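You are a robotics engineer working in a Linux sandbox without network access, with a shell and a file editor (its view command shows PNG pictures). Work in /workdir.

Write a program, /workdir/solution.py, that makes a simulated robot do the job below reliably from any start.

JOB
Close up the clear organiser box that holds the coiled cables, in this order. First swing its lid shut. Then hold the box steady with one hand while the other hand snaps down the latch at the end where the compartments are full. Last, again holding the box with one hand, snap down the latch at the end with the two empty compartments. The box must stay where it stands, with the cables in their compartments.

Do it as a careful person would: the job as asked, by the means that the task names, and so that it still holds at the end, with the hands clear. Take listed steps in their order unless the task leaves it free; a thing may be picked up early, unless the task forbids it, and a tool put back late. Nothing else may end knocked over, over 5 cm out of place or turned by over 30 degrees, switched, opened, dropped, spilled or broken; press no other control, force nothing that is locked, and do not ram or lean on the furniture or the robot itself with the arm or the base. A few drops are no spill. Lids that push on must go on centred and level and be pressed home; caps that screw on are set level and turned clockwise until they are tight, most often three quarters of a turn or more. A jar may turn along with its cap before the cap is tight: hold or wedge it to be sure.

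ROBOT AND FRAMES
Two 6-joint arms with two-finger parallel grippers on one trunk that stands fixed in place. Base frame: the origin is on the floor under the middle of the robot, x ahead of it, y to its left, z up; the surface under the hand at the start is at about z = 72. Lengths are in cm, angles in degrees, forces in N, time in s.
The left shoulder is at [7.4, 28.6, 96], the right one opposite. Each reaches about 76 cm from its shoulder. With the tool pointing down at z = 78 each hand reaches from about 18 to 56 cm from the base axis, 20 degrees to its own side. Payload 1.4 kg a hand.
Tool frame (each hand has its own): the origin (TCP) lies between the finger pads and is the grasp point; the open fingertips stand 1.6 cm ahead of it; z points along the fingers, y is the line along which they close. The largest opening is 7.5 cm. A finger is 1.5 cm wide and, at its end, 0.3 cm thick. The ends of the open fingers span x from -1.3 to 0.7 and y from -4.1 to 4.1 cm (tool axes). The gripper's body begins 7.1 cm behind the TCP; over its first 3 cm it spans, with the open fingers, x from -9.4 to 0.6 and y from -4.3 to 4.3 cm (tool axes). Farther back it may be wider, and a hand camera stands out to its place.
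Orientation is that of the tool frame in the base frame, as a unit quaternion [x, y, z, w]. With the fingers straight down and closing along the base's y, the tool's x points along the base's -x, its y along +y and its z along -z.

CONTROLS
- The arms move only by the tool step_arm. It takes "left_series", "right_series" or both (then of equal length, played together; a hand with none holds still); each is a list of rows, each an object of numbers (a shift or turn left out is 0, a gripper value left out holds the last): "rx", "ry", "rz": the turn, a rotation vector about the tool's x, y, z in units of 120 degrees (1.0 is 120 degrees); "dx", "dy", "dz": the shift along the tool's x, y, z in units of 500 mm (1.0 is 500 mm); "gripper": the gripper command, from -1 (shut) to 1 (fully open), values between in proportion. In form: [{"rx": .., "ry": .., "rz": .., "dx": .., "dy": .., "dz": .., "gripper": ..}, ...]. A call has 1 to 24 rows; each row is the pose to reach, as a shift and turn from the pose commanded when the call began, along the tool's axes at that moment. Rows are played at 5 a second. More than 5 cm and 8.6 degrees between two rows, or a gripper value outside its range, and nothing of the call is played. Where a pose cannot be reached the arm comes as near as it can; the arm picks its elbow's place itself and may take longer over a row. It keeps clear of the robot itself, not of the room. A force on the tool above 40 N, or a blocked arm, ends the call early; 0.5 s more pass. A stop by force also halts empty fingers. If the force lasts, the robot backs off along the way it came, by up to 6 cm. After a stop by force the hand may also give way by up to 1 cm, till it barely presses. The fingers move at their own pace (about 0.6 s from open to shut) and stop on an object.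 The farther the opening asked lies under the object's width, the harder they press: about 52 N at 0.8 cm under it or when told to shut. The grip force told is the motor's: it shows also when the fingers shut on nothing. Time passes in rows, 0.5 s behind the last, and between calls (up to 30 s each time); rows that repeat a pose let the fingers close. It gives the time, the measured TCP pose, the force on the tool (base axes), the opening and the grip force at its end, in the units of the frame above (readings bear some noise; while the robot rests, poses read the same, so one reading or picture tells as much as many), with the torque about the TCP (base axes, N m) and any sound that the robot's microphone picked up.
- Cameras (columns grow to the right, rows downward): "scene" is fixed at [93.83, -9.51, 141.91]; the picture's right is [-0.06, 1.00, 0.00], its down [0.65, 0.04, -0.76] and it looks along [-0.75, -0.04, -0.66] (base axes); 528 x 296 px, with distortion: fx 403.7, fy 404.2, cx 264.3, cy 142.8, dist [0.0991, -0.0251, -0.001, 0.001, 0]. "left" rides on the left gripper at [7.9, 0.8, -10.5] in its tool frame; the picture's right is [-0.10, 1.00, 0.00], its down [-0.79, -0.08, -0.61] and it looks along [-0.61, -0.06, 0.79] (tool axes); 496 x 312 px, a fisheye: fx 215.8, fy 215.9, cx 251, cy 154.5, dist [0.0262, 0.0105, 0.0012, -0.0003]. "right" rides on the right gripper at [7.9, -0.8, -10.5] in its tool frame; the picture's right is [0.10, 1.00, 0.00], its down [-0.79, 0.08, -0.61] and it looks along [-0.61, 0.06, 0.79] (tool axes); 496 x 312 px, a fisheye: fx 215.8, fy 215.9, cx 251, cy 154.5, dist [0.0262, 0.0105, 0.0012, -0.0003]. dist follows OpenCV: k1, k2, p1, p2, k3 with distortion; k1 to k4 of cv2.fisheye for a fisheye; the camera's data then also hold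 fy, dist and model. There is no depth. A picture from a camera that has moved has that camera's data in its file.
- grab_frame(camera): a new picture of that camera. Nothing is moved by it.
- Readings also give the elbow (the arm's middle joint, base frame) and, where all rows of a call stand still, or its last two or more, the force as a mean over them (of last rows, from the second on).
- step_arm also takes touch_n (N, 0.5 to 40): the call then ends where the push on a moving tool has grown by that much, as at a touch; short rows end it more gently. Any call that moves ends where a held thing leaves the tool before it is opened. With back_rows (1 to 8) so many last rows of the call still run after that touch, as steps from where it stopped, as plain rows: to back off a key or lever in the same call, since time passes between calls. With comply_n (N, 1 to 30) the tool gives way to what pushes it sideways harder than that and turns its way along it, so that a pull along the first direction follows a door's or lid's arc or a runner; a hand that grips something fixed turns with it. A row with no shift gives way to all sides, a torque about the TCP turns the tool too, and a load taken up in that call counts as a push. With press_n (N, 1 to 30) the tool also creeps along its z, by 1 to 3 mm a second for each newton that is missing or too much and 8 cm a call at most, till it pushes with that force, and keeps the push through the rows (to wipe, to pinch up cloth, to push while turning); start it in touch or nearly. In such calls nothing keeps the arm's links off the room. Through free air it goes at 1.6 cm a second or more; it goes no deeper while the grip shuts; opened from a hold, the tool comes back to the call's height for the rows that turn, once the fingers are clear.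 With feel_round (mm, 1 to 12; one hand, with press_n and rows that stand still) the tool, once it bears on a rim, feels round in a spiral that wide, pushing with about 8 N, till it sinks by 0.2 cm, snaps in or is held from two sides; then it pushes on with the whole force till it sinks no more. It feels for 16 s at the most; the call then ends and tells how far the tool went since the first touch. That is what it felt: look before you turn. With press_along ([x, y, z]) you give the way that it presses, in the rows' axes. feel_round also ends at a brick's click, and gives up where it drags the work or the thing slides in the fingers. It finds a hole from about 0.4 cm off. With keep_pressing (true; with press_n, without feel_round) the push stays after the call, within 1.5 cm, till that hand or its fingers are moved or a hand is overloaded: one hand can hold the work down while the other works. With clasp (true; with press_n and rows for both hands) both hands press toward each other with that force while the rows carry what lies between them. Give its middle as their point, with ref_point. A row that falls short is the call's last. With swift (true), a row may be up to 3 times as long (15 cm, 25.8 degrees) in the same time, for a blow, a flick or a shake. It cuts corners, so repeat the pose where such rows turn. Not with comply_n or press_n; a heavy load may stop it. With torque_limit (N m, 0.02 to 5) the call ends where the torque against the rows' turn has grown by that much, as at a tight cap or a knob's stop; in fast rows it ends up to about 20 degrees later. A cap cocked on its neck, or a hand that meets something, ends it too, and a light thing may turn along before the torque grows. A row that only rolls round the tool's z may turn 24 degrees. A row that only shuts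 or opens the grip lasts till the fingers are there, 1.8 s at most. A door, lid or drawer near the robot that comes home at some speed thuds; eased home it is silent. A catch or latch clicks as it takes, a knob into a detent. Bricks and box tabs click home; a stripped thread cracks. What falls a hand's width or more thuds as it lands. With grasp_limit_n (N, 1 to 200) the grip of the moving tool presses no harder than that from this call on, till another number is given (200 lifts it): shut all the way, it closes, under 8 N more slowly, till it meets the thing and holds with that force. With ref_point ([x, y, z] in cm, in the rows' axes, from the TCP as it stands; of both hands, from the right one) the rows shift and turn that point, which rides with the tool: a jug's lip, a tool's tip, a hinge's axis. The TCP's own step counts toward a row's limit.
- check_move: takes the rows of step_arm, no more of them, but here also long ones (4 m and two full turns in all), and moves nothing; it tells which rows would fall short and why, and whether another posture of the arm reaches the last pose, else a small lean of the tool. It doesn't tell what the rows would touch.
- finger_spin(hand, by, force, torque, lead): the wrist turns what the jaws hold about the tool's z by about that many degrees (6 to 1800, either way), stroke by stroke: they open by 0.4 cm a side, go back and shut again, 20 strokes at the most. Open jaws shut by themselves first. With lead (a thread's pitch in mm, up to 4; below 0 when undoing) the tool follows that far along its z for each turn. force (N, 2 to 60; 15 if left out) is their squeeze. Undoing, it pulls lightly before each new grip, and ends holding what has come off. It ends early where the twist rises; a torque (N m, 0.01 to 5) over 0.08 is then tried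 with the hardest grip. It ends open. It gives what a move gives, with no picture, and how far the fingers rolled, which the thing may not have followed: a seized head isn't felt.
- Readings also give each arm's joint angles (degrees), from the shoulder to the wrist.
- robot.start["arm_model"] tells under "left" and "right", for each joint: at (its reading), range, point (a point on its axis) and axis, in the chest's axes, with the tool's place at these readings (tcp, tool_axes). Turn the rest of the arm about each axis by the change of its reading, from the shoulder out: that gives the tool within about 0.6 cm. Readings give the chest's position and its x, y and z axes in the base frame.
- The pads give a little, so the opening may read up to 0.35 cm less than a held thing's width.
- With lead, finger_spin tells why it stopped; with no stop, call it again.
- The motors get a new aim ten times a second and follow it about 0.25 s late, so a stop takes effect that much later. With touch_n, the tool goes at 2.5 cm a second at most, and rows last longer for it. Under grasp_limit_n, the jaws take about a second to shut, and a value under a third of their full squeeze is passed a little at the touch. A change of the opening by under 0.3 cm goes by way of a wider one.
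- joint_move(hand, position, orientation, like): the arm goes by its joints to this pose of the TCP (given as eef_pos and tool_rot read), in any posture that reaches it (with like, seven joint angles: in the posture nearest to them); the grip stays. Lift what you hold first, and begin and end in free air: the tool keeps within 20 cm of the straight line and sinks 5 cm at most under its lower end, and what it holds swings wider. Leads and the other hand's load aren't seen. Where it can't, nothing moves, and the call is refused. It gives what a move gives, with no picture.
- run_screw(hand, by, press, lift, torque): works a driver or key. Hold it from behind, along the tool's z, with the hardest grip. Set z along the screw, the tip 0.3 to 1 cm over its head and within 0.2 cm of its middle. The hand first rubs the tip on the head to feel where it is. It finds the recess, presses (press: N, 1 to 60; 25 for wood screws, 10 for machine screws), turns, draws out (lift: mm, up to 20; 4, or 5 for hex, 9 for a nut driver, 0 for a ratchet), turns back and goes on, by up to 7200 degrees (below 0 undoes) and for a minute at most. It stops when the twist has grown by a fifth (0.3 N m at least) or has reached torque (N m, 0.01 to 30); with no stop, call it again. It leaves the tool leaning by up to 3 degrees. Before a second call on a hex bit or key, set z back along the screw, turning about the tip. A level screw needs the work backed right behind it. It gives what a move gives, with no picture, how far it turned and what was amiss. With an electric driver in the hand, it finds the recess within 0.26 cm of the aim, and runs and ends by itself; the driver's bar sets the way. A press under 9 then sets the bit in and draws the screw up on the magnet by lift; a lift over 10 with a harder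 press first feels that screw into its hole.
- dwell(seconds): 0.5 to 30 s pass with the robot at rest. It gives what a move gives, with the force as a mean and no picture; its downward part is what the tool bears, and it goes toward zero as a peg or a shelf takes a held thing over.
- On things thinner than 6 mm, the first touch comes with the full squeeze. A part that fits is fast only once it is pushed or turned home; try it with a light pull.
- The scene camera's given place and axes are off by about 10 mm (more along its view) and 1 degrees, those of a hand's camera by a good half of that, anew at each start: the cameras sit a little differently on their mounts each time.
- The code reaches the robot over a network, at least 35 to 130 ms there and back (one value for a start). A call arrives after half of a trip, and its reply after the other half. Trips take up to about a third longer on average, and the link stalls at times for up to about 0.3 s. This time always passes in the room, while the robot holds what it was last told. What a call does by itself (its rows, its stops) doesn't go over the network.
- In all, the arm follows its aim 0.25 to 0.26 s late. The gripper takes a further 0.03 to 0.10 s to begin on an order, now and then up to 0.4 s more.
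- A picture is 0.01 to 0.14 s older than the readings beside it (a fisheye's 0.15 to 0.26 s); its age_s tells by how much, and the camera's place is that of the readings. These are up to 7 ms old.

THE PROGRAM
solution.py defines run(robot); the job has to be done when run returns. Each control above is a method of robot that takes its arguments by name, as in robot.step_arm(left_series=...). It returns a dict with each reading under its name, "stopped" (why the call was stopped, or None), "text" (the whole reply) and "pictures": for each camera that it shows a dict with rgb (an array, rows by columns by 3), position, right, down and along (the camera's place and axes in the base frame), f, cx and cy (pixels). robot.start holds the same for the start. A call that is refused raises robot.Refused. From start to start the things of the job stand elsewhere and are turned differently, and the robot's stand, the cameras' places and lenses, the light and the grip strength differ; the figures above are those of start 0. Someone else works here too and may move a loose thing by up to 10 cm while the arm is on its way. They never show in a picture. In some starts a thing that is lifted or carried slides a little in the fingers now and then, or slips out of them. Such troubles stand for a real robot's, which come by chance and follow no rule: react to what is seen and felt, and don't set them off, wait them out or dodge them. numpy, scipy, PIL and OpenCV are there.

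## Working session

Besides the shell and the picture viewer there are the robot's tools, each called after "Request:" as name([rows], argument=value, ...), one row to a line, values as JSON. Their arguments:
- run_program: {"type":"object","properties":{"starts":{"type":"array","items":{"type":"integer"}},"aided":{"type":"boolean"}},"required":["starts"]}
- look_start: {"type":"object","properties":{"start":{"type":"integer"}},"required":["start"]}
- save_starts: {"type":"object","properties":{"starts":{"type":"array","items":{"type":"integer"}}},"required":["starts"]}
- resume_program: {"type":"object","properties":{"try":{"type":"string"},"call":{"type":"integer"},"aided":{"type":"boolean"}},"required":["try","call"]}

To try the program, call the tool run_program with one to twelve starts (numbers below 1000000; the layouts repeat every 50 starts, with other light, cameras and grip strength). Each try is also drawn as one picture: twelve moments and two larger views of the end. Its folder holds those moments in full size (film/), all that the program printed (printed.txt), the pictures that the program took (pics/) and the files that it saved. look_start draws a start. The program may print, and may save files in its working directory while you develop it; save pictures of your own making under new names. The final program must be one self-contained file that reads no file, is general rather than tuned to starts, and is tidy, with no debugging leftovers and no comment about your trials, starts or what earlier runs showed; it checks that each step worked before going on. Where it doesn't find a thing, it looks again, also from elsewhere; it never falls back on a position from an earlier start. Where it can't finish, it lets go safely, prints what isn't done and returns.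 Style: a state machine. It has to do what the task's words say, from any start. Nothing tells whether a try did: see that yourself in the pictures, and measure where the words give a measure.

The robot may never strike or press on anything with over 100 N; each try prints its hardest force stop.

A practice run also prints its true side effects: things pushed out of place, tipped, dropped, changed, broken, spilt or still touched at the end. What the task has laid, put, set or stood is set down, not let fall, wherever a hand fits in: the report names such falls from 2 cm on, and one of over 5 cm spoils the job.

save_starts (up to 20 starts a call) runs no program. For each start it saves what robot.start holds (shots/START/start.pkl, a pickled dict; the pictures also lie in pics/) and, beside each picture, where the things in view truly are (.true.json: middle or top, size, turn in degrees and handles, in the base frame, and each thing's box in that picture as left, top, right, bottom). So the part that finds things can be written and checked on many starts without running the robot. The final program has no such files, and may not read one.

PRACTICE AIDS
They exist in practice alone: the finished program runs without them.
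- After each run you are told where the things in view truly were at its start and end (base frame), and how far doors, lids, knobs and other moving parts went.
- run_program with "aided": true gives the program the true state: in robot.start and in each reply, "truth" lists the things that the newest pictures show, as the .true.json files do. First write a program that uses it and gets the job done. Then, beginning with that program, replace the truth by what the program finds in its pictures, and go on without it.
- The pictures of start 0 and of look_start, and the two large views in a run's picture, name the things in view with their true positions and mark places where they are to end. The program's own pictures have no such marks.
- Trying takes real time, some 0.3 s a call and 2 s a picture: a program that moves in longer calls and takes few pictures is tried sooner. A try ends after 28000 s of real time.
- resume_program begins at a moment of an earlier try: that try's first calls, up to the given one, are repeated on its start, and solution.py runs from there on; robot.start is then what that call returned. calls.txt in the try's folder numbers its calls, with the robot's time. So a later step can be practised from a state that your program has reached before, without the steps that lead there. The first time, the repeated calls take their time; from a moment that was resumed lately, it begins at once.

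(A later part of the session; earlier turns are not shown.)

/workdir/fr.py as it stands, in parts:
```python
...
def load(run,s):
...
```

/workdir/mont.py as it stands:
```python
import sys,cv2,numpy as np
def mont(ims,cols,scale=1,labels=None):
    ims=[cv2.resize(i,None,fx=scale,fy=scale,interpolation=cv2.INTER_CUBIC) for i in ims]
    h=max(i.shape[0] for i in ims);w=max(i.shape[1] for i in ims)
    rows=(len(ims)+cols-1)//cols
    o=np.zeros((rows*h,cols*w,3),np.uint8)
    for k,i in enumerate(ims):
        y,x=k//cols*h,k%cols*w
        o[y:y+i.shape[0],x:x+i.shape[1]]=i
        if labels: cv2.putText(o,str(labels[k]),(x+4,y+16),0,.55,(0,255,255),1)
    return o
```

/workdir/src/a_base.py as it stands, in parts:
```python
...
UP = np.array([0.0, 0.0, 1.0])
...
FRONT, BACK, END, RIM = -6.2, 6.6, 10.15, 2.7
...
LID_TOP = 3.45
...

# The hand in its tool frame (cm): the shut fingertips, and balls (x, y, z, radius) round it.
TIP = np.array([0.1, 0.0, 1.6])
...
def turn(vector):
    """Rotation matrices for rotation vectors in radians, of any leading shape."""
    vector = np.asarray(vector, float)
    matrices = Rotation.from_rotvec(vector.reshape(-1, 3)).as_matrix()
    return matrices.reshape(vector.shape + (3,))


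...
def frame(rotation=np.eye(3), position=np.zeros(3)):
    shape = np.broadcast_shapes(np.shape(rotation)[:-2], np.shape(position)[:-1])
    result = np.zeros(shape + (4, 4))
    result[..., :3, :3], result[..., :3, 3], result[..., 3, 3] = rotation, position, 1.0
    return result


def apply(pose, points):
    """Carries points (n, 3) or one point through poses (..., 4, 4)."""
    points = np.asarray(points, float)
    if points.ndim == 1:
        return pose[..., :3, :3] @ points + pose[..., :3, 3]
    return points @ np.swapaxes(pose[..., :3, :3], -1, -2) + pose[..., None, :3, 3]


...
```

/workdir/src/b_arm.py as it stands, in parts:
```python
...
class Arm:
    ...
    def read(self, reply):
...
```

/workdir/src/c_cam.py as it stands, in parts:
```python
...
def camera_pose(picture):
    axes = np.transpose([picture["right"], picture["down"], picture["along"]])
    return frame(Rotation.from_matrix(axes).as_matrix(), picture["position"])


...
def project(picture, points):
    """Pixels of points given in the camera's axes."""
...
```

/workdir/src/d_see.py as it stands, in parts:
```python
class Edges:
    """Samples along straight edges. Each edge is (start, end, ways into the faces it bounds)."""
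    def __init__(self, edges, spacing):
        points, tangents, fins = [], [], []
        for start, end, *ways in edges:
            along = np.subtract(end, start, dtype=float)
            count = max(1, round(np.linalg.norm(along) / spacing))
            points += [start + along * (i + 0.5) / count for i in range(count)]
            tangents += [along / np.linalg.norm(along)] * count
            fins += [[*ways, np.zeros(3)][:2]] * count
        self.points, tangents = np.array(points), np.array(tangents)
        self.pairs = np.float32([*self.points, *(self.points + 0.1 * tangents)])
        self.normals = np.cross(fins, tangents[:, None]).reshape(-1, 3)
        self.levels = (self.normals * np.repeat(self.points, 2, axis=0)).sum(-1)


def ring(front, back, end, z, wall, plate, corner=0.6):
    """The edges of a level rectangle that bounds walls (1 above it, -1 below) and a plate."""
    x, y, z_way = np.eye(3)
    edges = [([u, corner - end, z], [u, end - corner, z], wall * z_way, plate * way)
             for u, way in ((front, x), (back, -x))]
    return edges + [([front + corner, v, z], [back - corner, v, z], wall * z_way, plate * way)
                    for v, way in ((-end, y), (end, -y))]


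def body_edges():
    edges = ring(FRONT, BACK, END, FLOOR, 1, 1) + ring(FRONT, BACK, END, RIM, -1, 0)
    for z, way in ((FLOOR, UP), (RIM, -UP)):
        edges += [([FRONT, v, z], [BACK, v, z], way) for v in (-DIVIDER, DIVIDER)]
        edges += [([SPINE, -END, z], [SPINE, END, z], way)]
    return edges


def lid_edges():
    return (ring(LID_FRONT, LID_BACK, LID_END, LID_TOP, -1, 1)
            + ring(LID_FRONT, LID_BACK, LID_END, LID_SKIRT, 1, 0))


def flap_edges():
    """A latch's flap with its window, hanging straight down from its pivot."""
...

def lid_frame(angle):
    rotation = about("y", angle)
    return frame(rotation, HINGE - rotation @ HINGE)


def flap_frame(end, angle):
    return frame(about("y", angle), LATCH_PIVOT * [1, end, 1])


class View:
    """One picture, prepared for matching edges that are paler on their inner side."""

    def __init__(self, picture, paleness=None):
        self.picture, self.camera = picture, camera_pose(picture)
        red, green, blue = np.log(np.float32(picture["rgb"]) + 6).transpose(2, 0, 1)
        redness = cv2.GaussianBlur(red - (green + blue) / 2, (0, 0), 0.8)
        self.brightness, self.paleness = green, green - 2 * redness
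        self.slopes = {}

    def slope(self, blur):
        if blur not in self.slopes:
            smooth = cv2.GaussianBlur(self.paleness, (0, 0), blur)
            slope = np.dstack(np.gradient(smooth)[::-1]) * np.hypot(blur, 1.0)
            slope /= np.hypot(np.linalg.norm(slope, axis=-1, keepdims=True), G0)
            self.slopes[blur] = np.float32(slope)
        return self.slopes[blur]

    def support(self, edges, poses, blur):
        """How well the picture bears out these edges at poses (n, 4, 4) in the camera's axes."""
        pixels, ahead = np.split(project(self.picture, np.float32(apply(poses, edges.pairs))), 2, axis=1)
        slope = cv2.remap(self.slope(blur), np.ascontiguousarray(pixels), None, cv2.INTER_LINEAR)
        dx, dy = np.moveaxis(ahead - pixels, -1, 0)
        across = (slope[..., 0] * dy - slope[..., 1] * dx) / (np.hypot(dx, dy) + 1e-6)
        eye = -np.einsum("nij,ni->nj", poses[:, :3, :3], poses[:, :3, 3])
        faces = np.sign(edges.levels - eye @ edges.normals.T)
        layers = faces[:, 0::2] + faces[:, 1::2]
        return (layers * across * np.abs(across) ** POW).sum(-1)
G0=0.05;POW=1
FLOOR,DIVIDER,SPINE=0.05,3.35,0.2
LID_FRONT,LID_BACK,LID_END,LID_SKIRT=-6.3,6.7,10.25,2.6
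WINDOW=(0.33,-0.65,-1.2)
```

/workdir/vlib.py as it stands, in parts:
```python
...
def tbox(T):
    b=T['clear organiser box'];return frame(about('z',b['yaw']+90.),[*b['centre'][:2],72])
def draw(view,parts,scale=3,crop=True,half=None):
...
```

```bash
cd /workdir; python - <<'EOF'
s=open('src/d_see.py').read()
i=s.index('class View');s=s[:i]+'''class View:
    """One picture, prepared for matching edges that are paler on their inner side."""

    def __init__(self, picture):
        self.picture, self.camera = picture, camera_pose(picture)
        red, green, blue = np.log(np.float32(picture["rgb"]) + 6).transpose(2, 0, 1)
        self.greyness, self.brightness = green + blue - 2 * red, green
        self.free = np.ones(green.shape, bool)
        self.slopes = {}

    def slope(self, blur, light):
        """Gradients of greyness plus a share of brightness, shorter than 1 where they are weak."""
        if (blur, light) not in self.slopes:
            smooth = cv2.GaussianBlur(self.greyness + light * self.brightness, (0, 0), blur)
            slope = np.dstack(np.gradient(smooth)[::-1]) * np.hypot(blur, 1.0)
            slope /= np.hypot(np.linalg.norm(slope, axis=-1, keepdims=True), G0 * (1 + G1*abs(light)))
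            self.slopes[blur, light] = np.float32(slope * self.free[..., None])
        return self.slopes[blur, light]

    def support(self, edges, poses, blur, light=0.0):
        """How well the picture bears out these edges at poses (n, 4, 4) in the camera's axes."""
        pixels, ahead = np.split(project(self.picture, np.float32(apply(poses, edges.pairs))), 2, axis=1)
        slope = cv2.remap(self.slope(blur, light), np.ascontiguousarray(pixels), None, cv2.INTER_LINEAR)
        dx, dy = np.moveaxis(ahead - pixels, -1, 0)
        across = (slope[..., 0] * dy - slope[..., 1] * dx) / (np.hypot(dx, dy) + 1e-6)
        eye = -np.einsum("nij,ni->nj", poses[:, :3, :3], poses[:, :3, 3])
        faces = np.sign(edges.levels - eye @ edges.normals.T)
        layers = faces[:, 0::2] + faces[:, 1::2]
        return (layers * across * np.abs(across)).sum(-1) * edges.spacing


def optimise(score, spread, stages):
    """Finds the offsets that score best by sampling ever closer round the best so far."""
    random = np.random.default_rng(0)
    mean, scatter = np.zeros(len(spread)), np.eye(len(spread))
    for count, stage in stages:
        samples = random.multivariate_normal(mean, scatter, count)
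        merit = score(samples * spread, *stage) - PRIOR * (samples ** 2).sum(-1)
        best = samples[np.argsort(merit)[-24:]]
        scatter = 0.3 * scatter + 0.7 * (best - mean).T @ (best - mean) / len(best)
        mean = best.mean(0)
    return mean * spread


def nudged(pose, centre, offsets):
    """The pose turned about a centre and shifted by each row of offsets (degrees, cm)."""
    rotation = turn(np.radians(offsets[:, :3]))
    return frame(rotation, centre - rotation @ centre + offsets[:, 3:6]) @ pose
G0=0.03;G1=1;PRIOR=0.5
FLOOR,DIVIDER,SPINE=0.05,3.35,0.2
LID_FRONT,LID_BACK,LID_END,LID_SKIRT=-6.3,6.7,10.25,2.6
WINDOW=(0.33,-0.65,-1.2)
'''
s=s.replace("self.points, tangents = np.array(points), np.array(tangents)","self.spacing, self.points, tangents = spacing, np.array(points), np.array(tangents)")
open('src/d_see.py','w').write(s)
EOF
cat >> vlib.py <<'EOF'
def snaps(pat):
    for f in sorted(glob.glob(pat)):
        d=pickle.load(open(f,'rb'))
        if 'pose' in d: d['name']=f.split('/')[1][-7:]+f.split('snap')[1][:-4];yield d
def fingermask(v,tip=(248,128)):
    y,x=np.indices(v.free.shape);v.free=(y-tip[1]+8<np.abs(x-tip[0])*1.35)&(y<245)&(np.hypot(x-v.picture['cx'],y-v.picture['cy'])<238)
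def ang(d,k):return d['truth'].get(k,{}).get('now',88.)
EOF
cat > t3.py <<'EOF'
exec(open('vlib.py').read())
B,Ld,Fl=Edges(body_edges(),1.),Edges(lid_edges(),1.),Edges(flap_edges(),.3)
ims=[];lab=[];res={}
for d in [*snaps('runs/01[12]*/snap_*approach.pkl'),*snaps('runs/01[12]*/snap_*hover.pkl'),*snaps('runs/01[12]*/snap_*hook.pkl'),*snaps('runs/01[12]*/snap_*check.pkl')]:
    v=View(d['pic']);fingermask(v);Ci=np.linalg.inv(v.camera);P0=Ci@tbox(d['truth']);tip=apply(Ci@d['pose'][d['cam']],TIP)
    lid=lid_frame(ang(d,'organiser box lid'));fl=[lid@flap_frame(e,ang(d,k+' organiser box latch')) for e,k in((1,'left'),(-1,'right'))]
    def score(o,blur,light):
        P=nudged(P0,tip,o)
        return v.support(B,P,blur,light)+v.support(Ld,P@lid,blur,light)+(sum(v.support(Fl,P@f,blur,light) for f in fl) if blur<2 else 0)
    t0=time.time()
    o=optimise(score,np.array([3,3,3,1,1,1.]),[(1000,(5.,0.))]+[(200,(5.,0.))]*4+[(200,(2.5,0.))]*6+[(150,(1.2,.5))]*12)
    P=nudged(P0,tip,o[None])[0];res[d['name']]=P
    print(d['name'],o,'tip err',apply(np.linalg.inv(P),tip)-apply(np.linalg.inv(P0),tip),score(o[None],1.2,.5).round(),round(time.time()-t0,2))
    ims.append(draw(v,[(B,P),(Ld,P@lid),(Fl,P@fl[0]),(Fl,P@fl[1])],1.8,half=110));lab.append(d['name'])
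pickle.dump(res,open('v/res.pkl','wb'))
cv2.imwrite('v/a.png',mont(ims[:12]+ims[-9:-5],4,1,lab[:12]+lab[-9:-5]))
EOF
python t3.py
```

```text
start14_010_left_approach [-1.77 -0.23  0.52  0.77  1.16  0.47] tip err [ 0.41  1.16 -0.8 ] [135.] 0.58
start14_016_right_approach [ 1.06 -1.84  0.38 -0.67  0.61  0.42] tip err [-0.23 -0.87 -0.43] [112.] 0.27
_start3_010_left_approach [-0.88  2.35  0.45  0.99 -0.29  1.08] tip err [-0.87  1.1   0.5 ] [157.] 0.29
_start0_010_left_approach [ 0.09  1.24 -1.89  0.61 -0.36 -0.  ] tip err [-0.65  0.14 -0.24] [129.] 0.35
_start0_016_right_approach [-1.43 -3.22  3.15 -0.97 -0.02 -0.55] tip err [-0.74 -0.07 -0.83] [150.] 0.38
start15_010_left_approach [-1.29  2.09 -1.14  0.47  0.46  0.8 ] tip err [-0.27  0.93 -0.35] [118.] 0.36
start19_010_left_approach [0.27 1.09 4.74 1.33 0.8  0.51] tip err [-0.42  1.4  -0.73] [168.] 0.27
start32_010_left_approach [-0.43  0.42 -0.73  0.69 -0.29 -0.08] tip err [-0.69  0.11 -0.28] [140.] 0.28
start52_010_left_approach [-2.61 -0.82 -0.47 -0.55  0.3  -0.27] tip err [ 0.61 -0.31 -0.05] [116.] 0.29
_start7_010_left_approach [-1.28 -7.01 -3.46 -1.34 -2.27  0.83] tip err [-0.42 -0.66  2.65] [125.] 0.29
_start7_016_right_approach [ 1.51 -0.86 -0.26 -0.19  0.49 -0.16] tip err [ 0.25 -0.2  -0.45] [127.] 0.27
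start14_011_left_hover [-1.65 -0.7   0.2   0.86  1.27  0.28] tip err [ 0.43  1.09 -1.03] [137.] 0.27
start14_017_right_hover [ 0.45 -1.29  0.35 -0.64  0.61  0.11] tip err [-0.1  -0.65 -0.61] [102.] 0.3
_start3_011_left_hover [-0.52  2.25  0.37  0.9  -0.42  0.89] tip err [-0.9   0.88  0.44] [144.] 0.28
_start0_011_left_hover [ 0.72  1.01 -1.29  0.57 -0.16 -0.03] tip err [-0.47  0.18 -0.32] [133.] 0.24
_start0_017_right_hover [-1.31 -2.87  2.44 -0.83 -0.11 -0.5 ] tip err [-0.7   0.02 -0.68] [130.] 0.27
start15_011_left_hover [-2.27  0.99 -0.77  0.54  0.6   0.73] tip err [-0.25  0.92 -0.52] [102.] 0.3
_start7_011_left_hover [-1.81 -7.09 -4.23 -1.26 -2.3   0.89] tip err [-0.54 -0.62  2.65] [111.] 0.26
_start7_017_right_hover [-0.63 -0.89  1.37 -0.52  0.25 -0.16] tip err [-0.14 -0.26 -0.52] [103.] 0.39
start14_005_left_hook [ 0.16 -0.02  2.28  0.59  1.22  0.51] tip err [ 0.91  0.84 -0.75] [195.] 0.44
_start3_005_right_hook [ 5.73 -1.11 -3.16 -0.63  2.46 -1.08] tip err [ 0.83 -0.48 -2.59] [129.] 0.34
_start0_005_right_hook [ 1.68 -3.4  -0.78 -1.3   1.46 -1.58] tip err [-0.19 -0.08 -2.51] [108.] 0.32
start15_005_left_hook [-1.12  3.93 -0.55  0.21  0.39 -0.33] tip err [ 0.12 -0.   -0.54] [155.] 0.39
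start19_005_right_hook [-1.51 -5.71  1.39 -1.55  1.54  0.13] tip err [ 0.04 -1.34 -1.74] [91.] 0.32
start32_005_left_hook [ 0.45  1.04  0.16  0.22  0.4  -0.03] tip err [-0.12  0.24 -0.37] [181.] 0.31
start52_005_right_hook [ 0.37  3.9  -2.11  0.02  0.59  1.4 ] tip err [ 0.16 -1.46  0.36] [119.] 0.31
_start7_005_right_hook [-1.26 -1.47  0.79  0.02  0.13 -0.81] tip err [ 0.02  0.61 -0.56] [130.] 0.34
_start0_015_left_check [-0.09  0.39 -1.77  0.61 -0.2  -0.19] tip err [-0.5   0.06 -0.44] [123.] 0.34
_start7_015_left_check [-2.29 -7.17 -4.21 -1.14 -2.42  0.89] tip err [-0.73 -0.63  2.65] [121.] 0.35
_start7_021_right_check [ 0.12 -0.18  0.55 -0.44  0.38 -0.28] tip err [ 0.   -0.19 -0.62] [127.] 0.35
```

View /workdir/v/a.png

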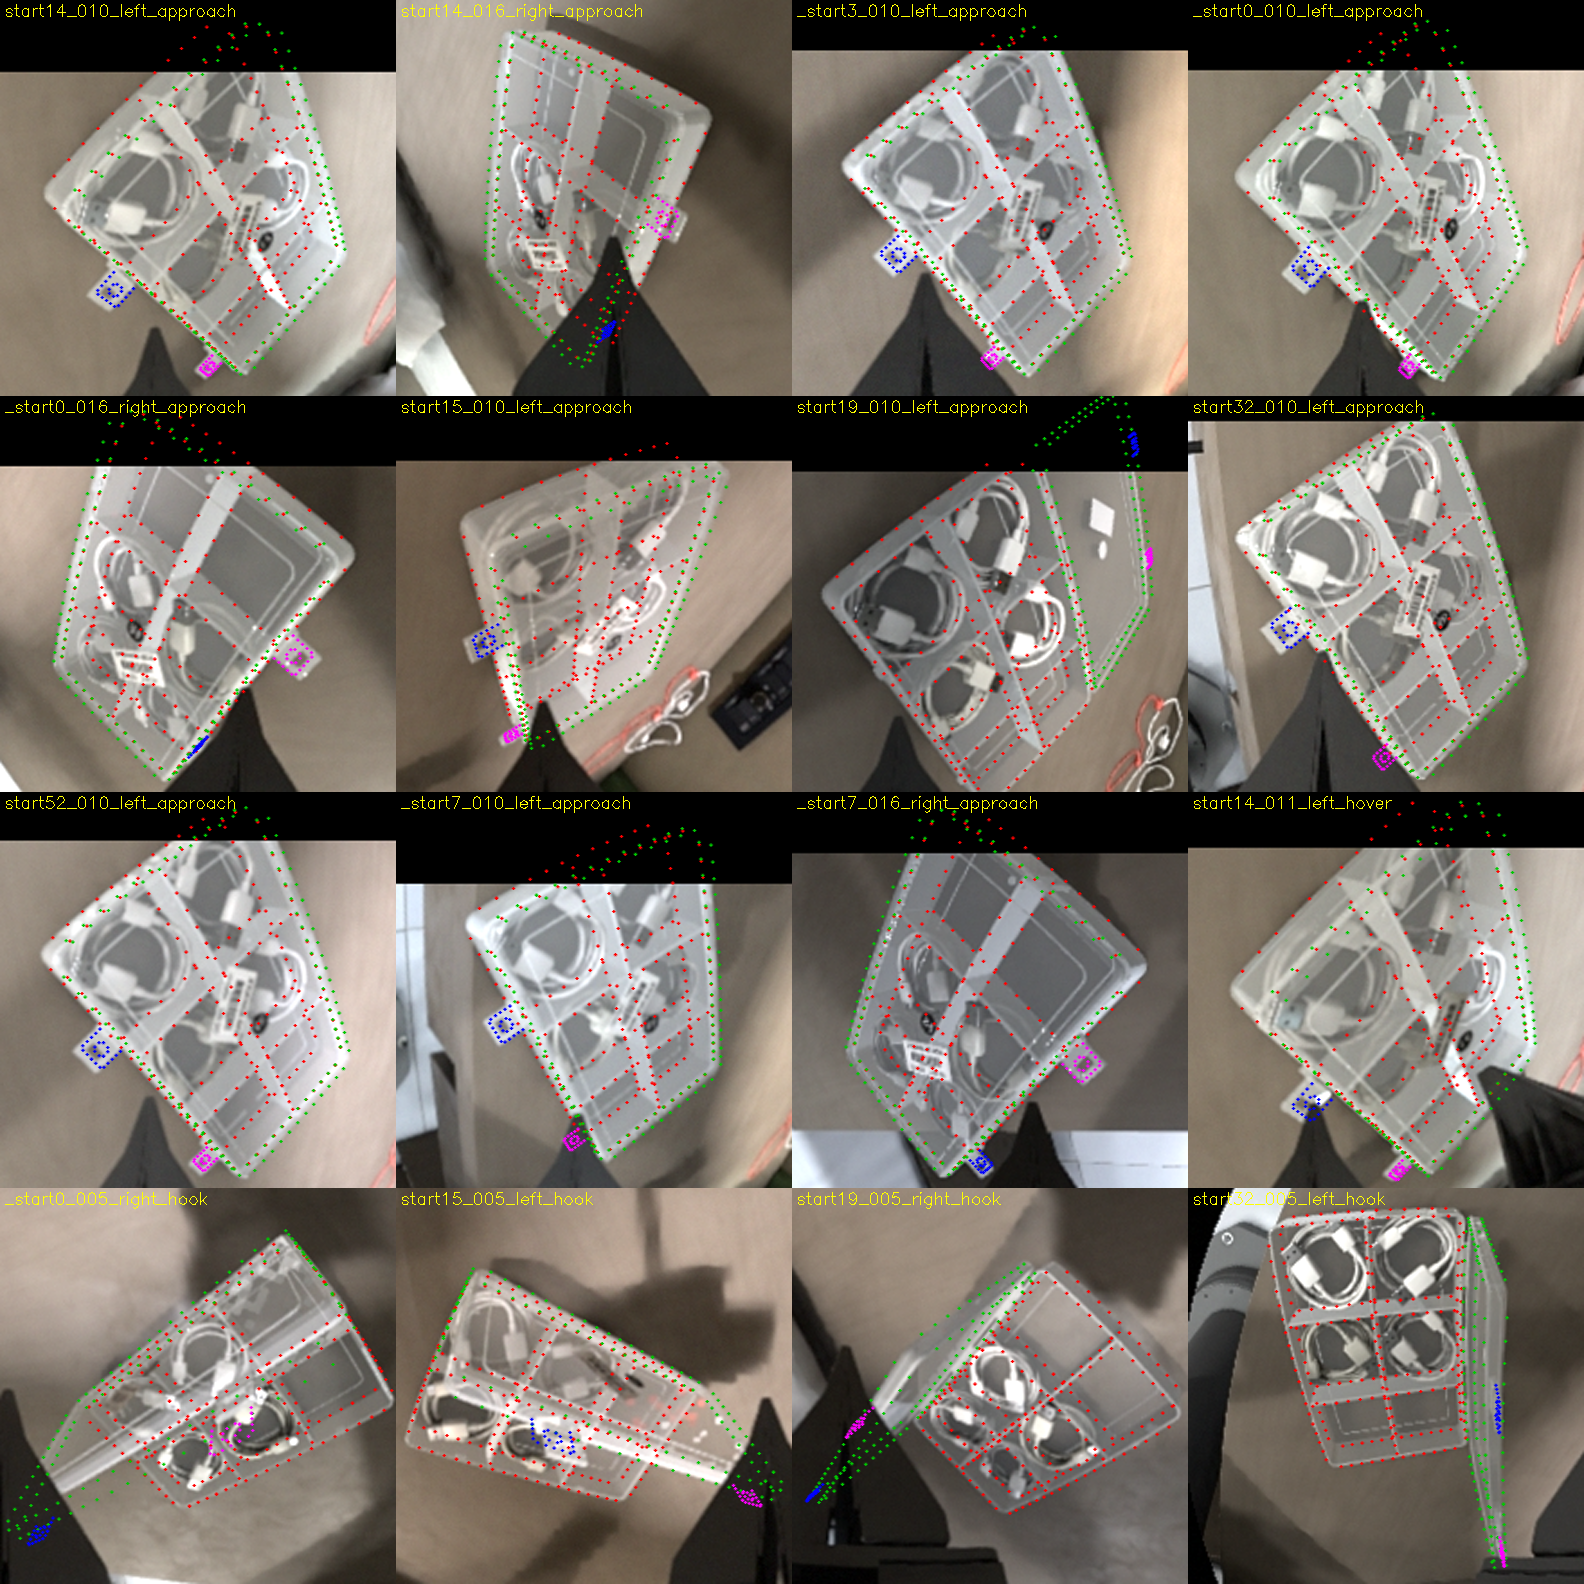

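```bash
cd /workdir; cat > t4.py <<'EOF'
exec(open('vlib.py').read())
import matplotlib
EOF
python t4.py 2>&1 | tail -1
cat > t4.py <<'EOF'
exec(open('vlib.py').read())
D=dict(F0=-6.45,B0=6.5,E0=10.05,FLOOR=.05,FRONT=-6.45,BACK=6.55,END=10.1,RIM=2.7,DIVIDER=3.35,SPINE=.1,LID_FRONT=-6.4,LID_BACK=6.6,LID_END=10.15,LID_TOP=3.4,LID_SKIRT=2.7,FW=1.8,FL=1.9,WH=.35,WT=-.85,WB=-1.5,FX=0.)
try: D.update(pickle.load(open('v/D.pkl','rb')))
except Exception: pass
def model(D):
    g=globals();g.update(D);g['FLAP_WIDTH']=D['FW'];g['FLAP_LENGTH']=D['FL'];g['WINDOW']=(D['WH'],D['WT'],D['WB'])
    b=body_edges();b[:4]=ring(F0,B0,E0,FLOOR,1,1)
    fl=[(np.add(a,[FX,0,0]),np.add(c,[FX,0,0]),w) for a,c,w in flap_edges()]
    return Edges(b,.7),Edges(lid_edges(),.7),Edges(fl,.15)
V=[]
for d in snaps('runs/01[12]*/snap_*.pkl'):
    if d['cam']=='scene' or d['tag'] not in('approach','hover','after','check','pulled','down'):continue
    v=View(d['pic']);fingermask(v);Ci=np.linalg.inv(v.camera);v.P=Ci@tbox(d['truth']);v.tip=apply(Ci@d['pose'][d['cam']],TIP)
    v.lid=lid_frame(ang(d,'organiser box lid'));v.fl=[v.lid@flap_frame(e,ang(d,k+' organiser box latch')) for e,k in((1,'left'),(-1,'right'))];v.name=d['name'];V.append(v)
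try:
    R=pickle.load(open('v/P.pkl','rb'));first=False
    for v in V:v.P=R[v.name]
except Exception: first=True
def sc(v,M,P,blur,light): return v.support(M[0],P,blur,light)+v.support(M[1],P@v.lid,blur,light)+(2*sum(v.support(M[2],P@f,blur,light) for f in v.fl) if blur<2 else 0)
print(len(V))
for it in range(int(sys.argv[1])):
    M=model(D)
    for v in V:
        f=lambda o,b,l:sc(v,M,nudged(v.P,v.tip,o),b,l)
        if first: o=optimise(f,np.array([3,3,3,1,1,1.]),[(1000,(5.,0.))]+[(200,(5.,0.))]*4+[(200,(2.5,0.))]*6+[(150,(1.2,.5))]*12)
        else: o=optimise(f,np.array([1,1,1,.2,.2,.2]),[(150,(1.,.7))]*12)
        v.P=nudged(v.P,v.tip,o[None])[0]
    first=False;out=[]
    for k in D:
        ds=np.arange(-6,7)*.05;s=[]
        for dd in ds:
            M=model({**D,k:D[k]+dd});s.append(np.mean([sc(v,M,v.P[None],1.,.7)[0] for v in V]))
        s=np.array(s);D[k]=round(float(D[k]+ds[s.argmax()]),2);out.append(f'{k} {D[k]} ({s.max()-s.min():.1f})')
    print(s.max().round(1),' '.join(out),flush=True)
pickle.dump(D,open('v/D.pkl','wb'));pickle.dump({v.name:v.P for v in V},open('v/P.pkl','wb'))
M=model(D);S=V[::len(V)//6][:6]
cv2.imwrite('v/a.png',mont([draw(v,[(M[0],v.P),(M[1],v.P@v.lid),(M[2],v.P@v.fl[0]),(M[2],v.P@v.fl[1])],2.7,half=100) for v in S],3,1,[v.name for v in S]))
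EOF
time python t4.py 5
```

```text
ModuleNotFoundError: No module named 'matplotlib'
44
150.2 F0 -6.4 (15.9) B0 6.45 (1.6) E0 10.05 (15.9) FLOOR 0.05 (8.5) FRONT -6.15 (4.7) BACK 6.85 (11.8) END 10.0 (3.8) RIM 2.85 (33.0) DIVIDER 3.4 (9.8) SPINE 0.05 (12.5) LID_FRONT -6.4 (8.8) LID_BACK 6.35 (17.6) LID_END 10.25 (6.2) LID_TOP 3.4 (13.1) LID_SKIRT 2.45 (25.4) FW 1.9 (1.2) FL 2.1 (4.9) WH 0.35 (1.4) WT -1.05 (1.1) WB -1.6 (1.8) FX 0.05 (4.4)
165.8 F0 -6.35 (16.2) B0 6.45 (1.9) E0 10.1 (15.7) FLOOR 0.1 (10.3) FRONT -5.95 (6.4) BACK 7.05 (4.8) END 10.05 (6.4) RIM 2.85 (23.0) DIVIDER 3.4 (11.5) SPINE 0.0 (13.0) LID_FRONT -6.45 (15.2) LID_BACK 6.4 (11.5) LID_END 10.25 (9.7) LID_TOP 3.35 (20.9) LID_SKIRT 2.4 (14.1) FW 1.9 (0.9) FL 2.1 (3.1) WH 0.5 (2.1) WT -1.05 (1.5) WB -1.6 (2.4) FX 0.0 (5.1)
171.0 F0 -6.35 (15.7) B0 6.45 (1.7) E0 10.1 (15.7) FLOOR 0.15 (8.5) FRONT -5.95 (6.8) BACK 7.05 (3.0) END 10.1 (6.7) RIM 2.85 (26.2) DIVIDER 3.4 (10.2) SPINE 0.0 (13.1) LID_FRONT -6.45 (15.7) LID_BACK 6.4 (11.9) LID_END 10.25 (8.8) LID_TOP 3.3 (16.9) LID_SKIRT 2.4 (12.6) FW 1.9 (0.8) FL 2.1 (3.4) WH 0.5 (2.1) WT -1.05 (1.6) WB -1.6 (2.3) FX -0.05 (5.4)
172.1 F0 -6.35 (15.4) B0 6.45 (1.7) E0 10.15 (16.3) FLOOR 0.15 (8.3) FRONT -5.95 (7.0) BACK 7.05 (3.1) END 10.1 (6.5) RIM 2.85 (25.5) DIVIDER 3.45 (9.8) SPINE 0.0 (13.5) LID_FRONT -6.45 (15.9) LID_BACK 6.45 (13.2) LID_END 10.25 (7.8) LID_TOP 3.3 (14.6) LID_SKIRT 2.35 (14.1) FW 1.9 (0.8) FL 2.1 (3.3) WH 0.5 (2.2) WT -1.05 (1.6) WB -1.6 (2.6) FX -0.05 (5.1)
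173.2 F0 -6.35 (15.3) B0 6.45 (1.8) E0 10.25 (15.6) FLOOR 0.2 (11.3) FRONT -5.95 (7.0) BACK 7.05 (3.1) END 10.1 (6.8) RIM 2.85 (24.9) DIVIDER 3.45 (10.9) SPINE 0.0 (13.7) LID_FRONT -6.45 (15.5) LID_BACK 6.45 (12.0) LID_END 10.25 (8.1) LID_TOP 3.3 (15.2) LID_SKIRT 2.35 (11.8) FW 1.9 (0.8) FL 2.1 (3.3) WH 0.5 (2.2) WT -1.05 (1.6) WB -1.6 (2.6) FX -0.05 (5.4)
real	2m7.089s
user	2m5.243s
sys	0m3.860s
```

View /workdir/v/a.png

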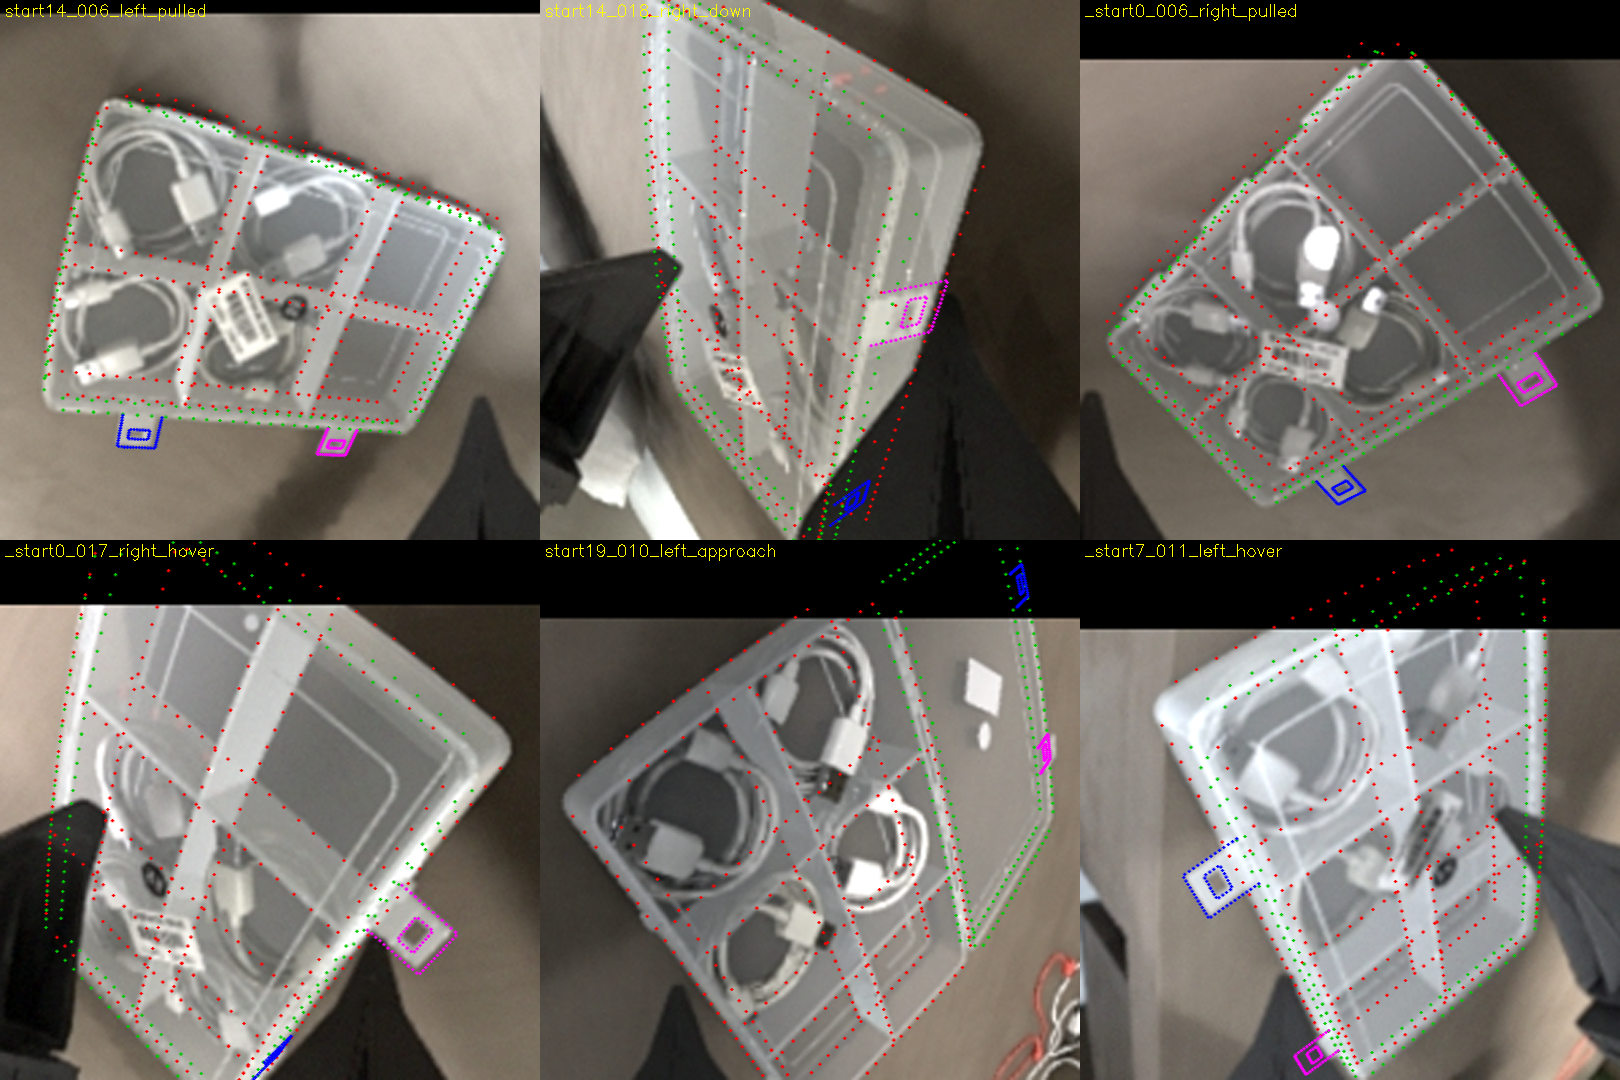

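```bash
cd /workdir; python - <<'EOF'
s=open('src/d_see.py').read()
i=s.index('def ring');j=s.index('def lid_frame')
s=s[:i]+'''def ring(half, z, wall, plate):
    """The edges of a level rectangle that bounds walls (1 above it, -1 below) and a plate."""
    x, y = half
    edges = []
    for side in (-1, 1):
        edges.append(([side * x, CORNER - y, z], [side * x, y - CORNER, z],
                      wall * UP, [-side * plate, 0, 0]))
        edges.append(([CORNER - x, side * y, z], [x - CORNER, side * y, z],
                      wall * UP, [0, -side * plate, 0]))
    return edges


def body_edges():
    x, y = FOOT
    edges = ring(FOOT, FLOOR, 1, 1) + ring(HALF, RIM, -1, 0)
    for z, way in ((FLOOR, UP), (RIM, -UP)):
        edges += [([-x, v, z], [x, v, z], way) for v in (-DIVIDER, DIVIDER)]
        edges += [([0, -y, z], [0, y, z], way)]
    return edges


def lid_edges():
    return ring(HALF, LID_TOP, -1, 1) + ring(HALF, RIM, 1, 0)


def flap_edges():
    """A latch's flap with its window, hanging straight down from its pivot."""
    edges = []
    for half, top, bottom, way in ((FLAP_WIDTH / 2, -0.2, -FLAP_LENGTH, 1), (*WINDOW, -1)):
        edges += [([0, v, top], [0, v, bottom], [0, -v * way, 0]) for v in (-half, half)]
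        edges += [([0, -half, bottom], [0, half, bottom], way * UP)]
    return edges + [([0, -half, top], [0, half, top], UP)]


'''+s[j:]
i=s.index('FLOOR,DIVIDER,SPINE=');s=s[:i]
open('src/d_see.py','w').write(s)
s=open('src/a_base.py').read()
i=s.index('FRONT, BACK, END');j=s.index('# The hand in its')
s=s[:i]+'''HALF, FOOT, CORNER, DIVIDER = (6.45, 10.15), (6.35, 10.05), 0.7, 3.4
FLOOR, RIM, LID_TOP = 0.05, 2.7, 3.3
HINGE = np.array([6.6, 0.0, 2.7])
LATCH_PIVOT = np.array([-6.6, 5.55, 3.07])
FLAP_LENGTH, FLAP_WIDTH, WINDOW = 1.9, 1.9, (0.45, -0.85, -1.4)

'''+s[j:]
open('src/a_base.py','w').write(s)
s=open('vlib.py').read()
s=s.replace("[*b['centre'][:2],72])","[*b['centre'][:2],72])@frame(position=[.24,0,0])")
open('vlib.py','w').write(s)
s=open('t4.py').read()
i=s.index('D=dict');j=s.index('V=[]')
s=s[:i]+'''D=dict(X0=6.35,X1=6.45,Y0=10.05,RIM=2.7,DIVIDER=3.4,LID_TOP=3.3,FW=1.9,FL=1.9,WH=.45,WT=-.85,WB=-1.4,FX=0.,Y1=10.15)
try: D.update(pickle.load(open('v/D.pkl','rb')))
except Exception: pass
def model(D):
    g=globals();g.update(D);g['FLAP_WIDTH']=D['FW'];g['FLAP_LENGTH']=D['FL'];g['WINDOW']=(D['WH'],D['WT'],D['WB']);g['FOOT']=(X0,Y0);g['HALF']=(X1,Y1)
    fl=[(np.add(a,[FX,0,0]),np.add(c,[FX,0,0]),w) for a,c,w in flap_edges()]
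    return Edges(body_edges(),.7),Edges(lid_edges(),.7),Edges(fl,.15)
'''+s[j:]
s=s.replace("('approach','hover','after','check','pulled','down')","('approach','check','pulled')").replace("[::len(V)//6][:6]","[1::len(V)//6][:6]")
open('t4.py','w').write(s)
EOF
rm v/D.pkl v/P.pkl; python t4.py 6
```

```text
22
145.2 X0 6.35 (17.0) X1 6.5 (23.1) Y0 10.1 (16.9) RIM 2.75 (18.1) DIVIDER 3.4 (14.2) LID_TOP 3.25 (20.0) FW 1.9 (1.3) FL 1.85 (3.5) WH 0.45 (2.8) WT -0.85 (2.2) WB -1.4 (3.0) FX 0.05 (5.9) Y1 10.15 (7.2)
146.3 X0 6.35 (16.8) X1 6.5 (21.8) Y0 10.1 (15.5) RIM 2.75 (15.6) DIVIDER 3.4 (14.5) LID_TOP 3.25 (13.3) FW 1.9 (1.2) FL 1.95 (4.5) WH 0.45 (2.8) WT -0.85 (2.3) WB -1.4 (2.9) FX 0.05 (5.6) Y1 10.15 (7.1)
146.5 X0 6.4 (17.3) X1 6.5 (22.6) Y0 10.1 (15.6) RIM 2.75 (15.5) DIVIDER 3.4 (14.4) LID_TOP 3.25 (12.5) FW 1.9 (1.3) FL 1.95 (2.7) WH 0.5 (2.9) WT -0.85 (2.1) WB -1.4 (3.2) FX 0.05 (5.4) Y1 10.15 (7.1)
146.9 X0 6.4 (14.6) X1 6.5 (22.5) Y0 10.1 (16.0) RIM 2.75 (15.8) DIVIDER 3.4 (14.4) LID_TOP 3.25 (12.4) FW 1.9 (1.3) FL 1.95 (2.9) WH 0.5 (3.1) WT -0.85 (2.1) WB -1.4 (3.1) FX 0.05 (5.3) Y1 10.15 (7.1)
146.9 X0 6.4 (14.7) X1 6.5 (22.6) Y0 10.1 (16.0) RIM 2.75 (15.8) DIVIDER 3.4 (14.4) LID_TOP 3.25 (12.4) FW 1.9 (1.3) FL 1.95 (3.0) WH 0.5 (3.1) WT -0.85 (2.1) WB -1.4 (3.1) FX 0.05 (5.3) Y1 10.15 (7.0)
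146.9 X0 6.4 (14.9) X1 6.5 (22.6) Y0 10.1 (16.1) RIM 2.75 (15.8) DIVIDER 3.4 (14.4) LID_TOP 3.25 (12.5) FW 1.9 (1.3) FL 1.95 (3.0) WH 0.5 (3.1) WT -0.85 (2.1) WB -1.4 (3.1) FX 0.05 (5.2) Y1 10.15 (7.0)
```

View /workdir/v/a.png

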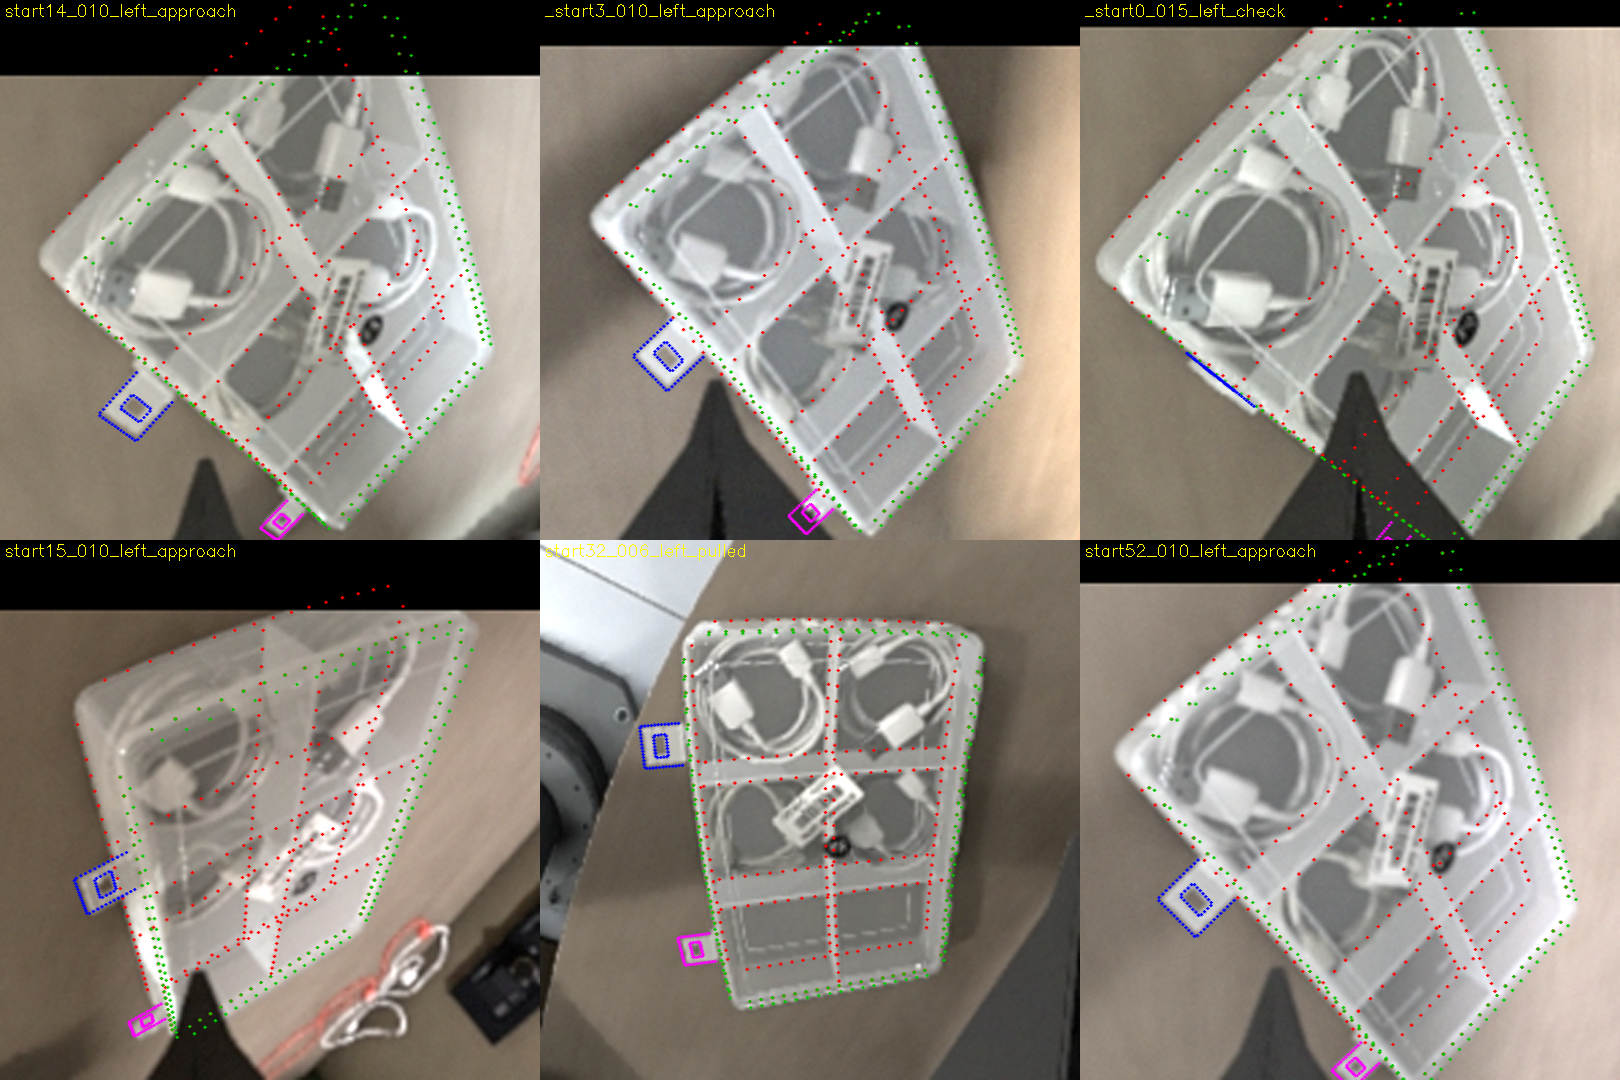

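```bash
cd /workdir; python - <<'EOF'
s=open('src/a_base.py').read()
s=s.replace("(6.45, 10.15), (6.35, 10.05), 0.7, 3.4","(6.5, 10.15), (6.4, 10.1), 0.7, 3.4").replace("0.05, 2.7, 3.3","0.05, 2.75, 3.25").replace("1.9, 1.9, (0.45, -0.85, -1.4)","1.95, 1.9, (0.5, -0.85, -1.4)")
open('src/a_base.py','w').write(s)
EOF
cat > t5.py <<'EOF'
exec(open('vlib.py').read())
ims=[];lab=[]
def nominal(pic,pose):
    return np.linalg.inv(camera_pose(pic))@pose
for pat in('runs/012_start0/snap_000*','runs/012_start0/snap_001*','runs/012_start7/snap_002*','runs/012_start7/snap_003*'):
  for d in snaps(pat):
    T=nominal(d['pic'],d['pose'][d['cam']]);print(d['opening'],np.linalg.inv(T)[:3])
    im=d['pic']['rgb'][100:260,130:370,::-1].astype(float);im=(255*np.clip(im/np.percentile(im,90),0,1)**.7).astype(np.uint8);im=cv2.resize(im,None,fx=3.2,fy=3.2,interpolation=cv2.INTER_CUBIC)
    w=d['opening'][d['cam']]/2
    for sgn in(-1,1):
        for z in np.arange(1.6,-6,-1):
            q=project(d['pic'],apply(T,[.6,sgn*w,z]));cv2.circle(im,tuple(np.round((q-[130,100]+.5)*3.2-.5).astype(int).tolist()),2,(0,0,255),-1)
    ims.append(im);lab.append(d['name'])
cv2.imwrite('v/a.png',mont(ims,2,1,lab))
EOF
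python t5.py
```

```text
{'left': 7.51, 'right': 7.48} [[ -0.1   -0.79  -0.61   7.93]
 [  1.    -0.08  -0.06   0.68]
 [  0.    -0.61   0.79 -10.44]]
{'left': 0.0, 'right': 7.48} [[ -0.1   -0.79  -0.61   7.91]
 [  1.    -0.08  -0.06   0.68]
 [  0.    -0.61   0.79 -10.47]]
{'left': 0.0, 'right': 7.5} [[  0.1   -0.79  -0.61   7.86]
 [  1.     0.08   0.06  -0.69]
 [ -0.    -0.61   0.79 -10.45]]
{'left': 0.0, 'right': 0.0} [[  0.1   -0.79  -0.61   7.86]
 [  1.     0.08   0.06  -0.69]
 [ -0.    -0.61   0.79 -10.45]]
```

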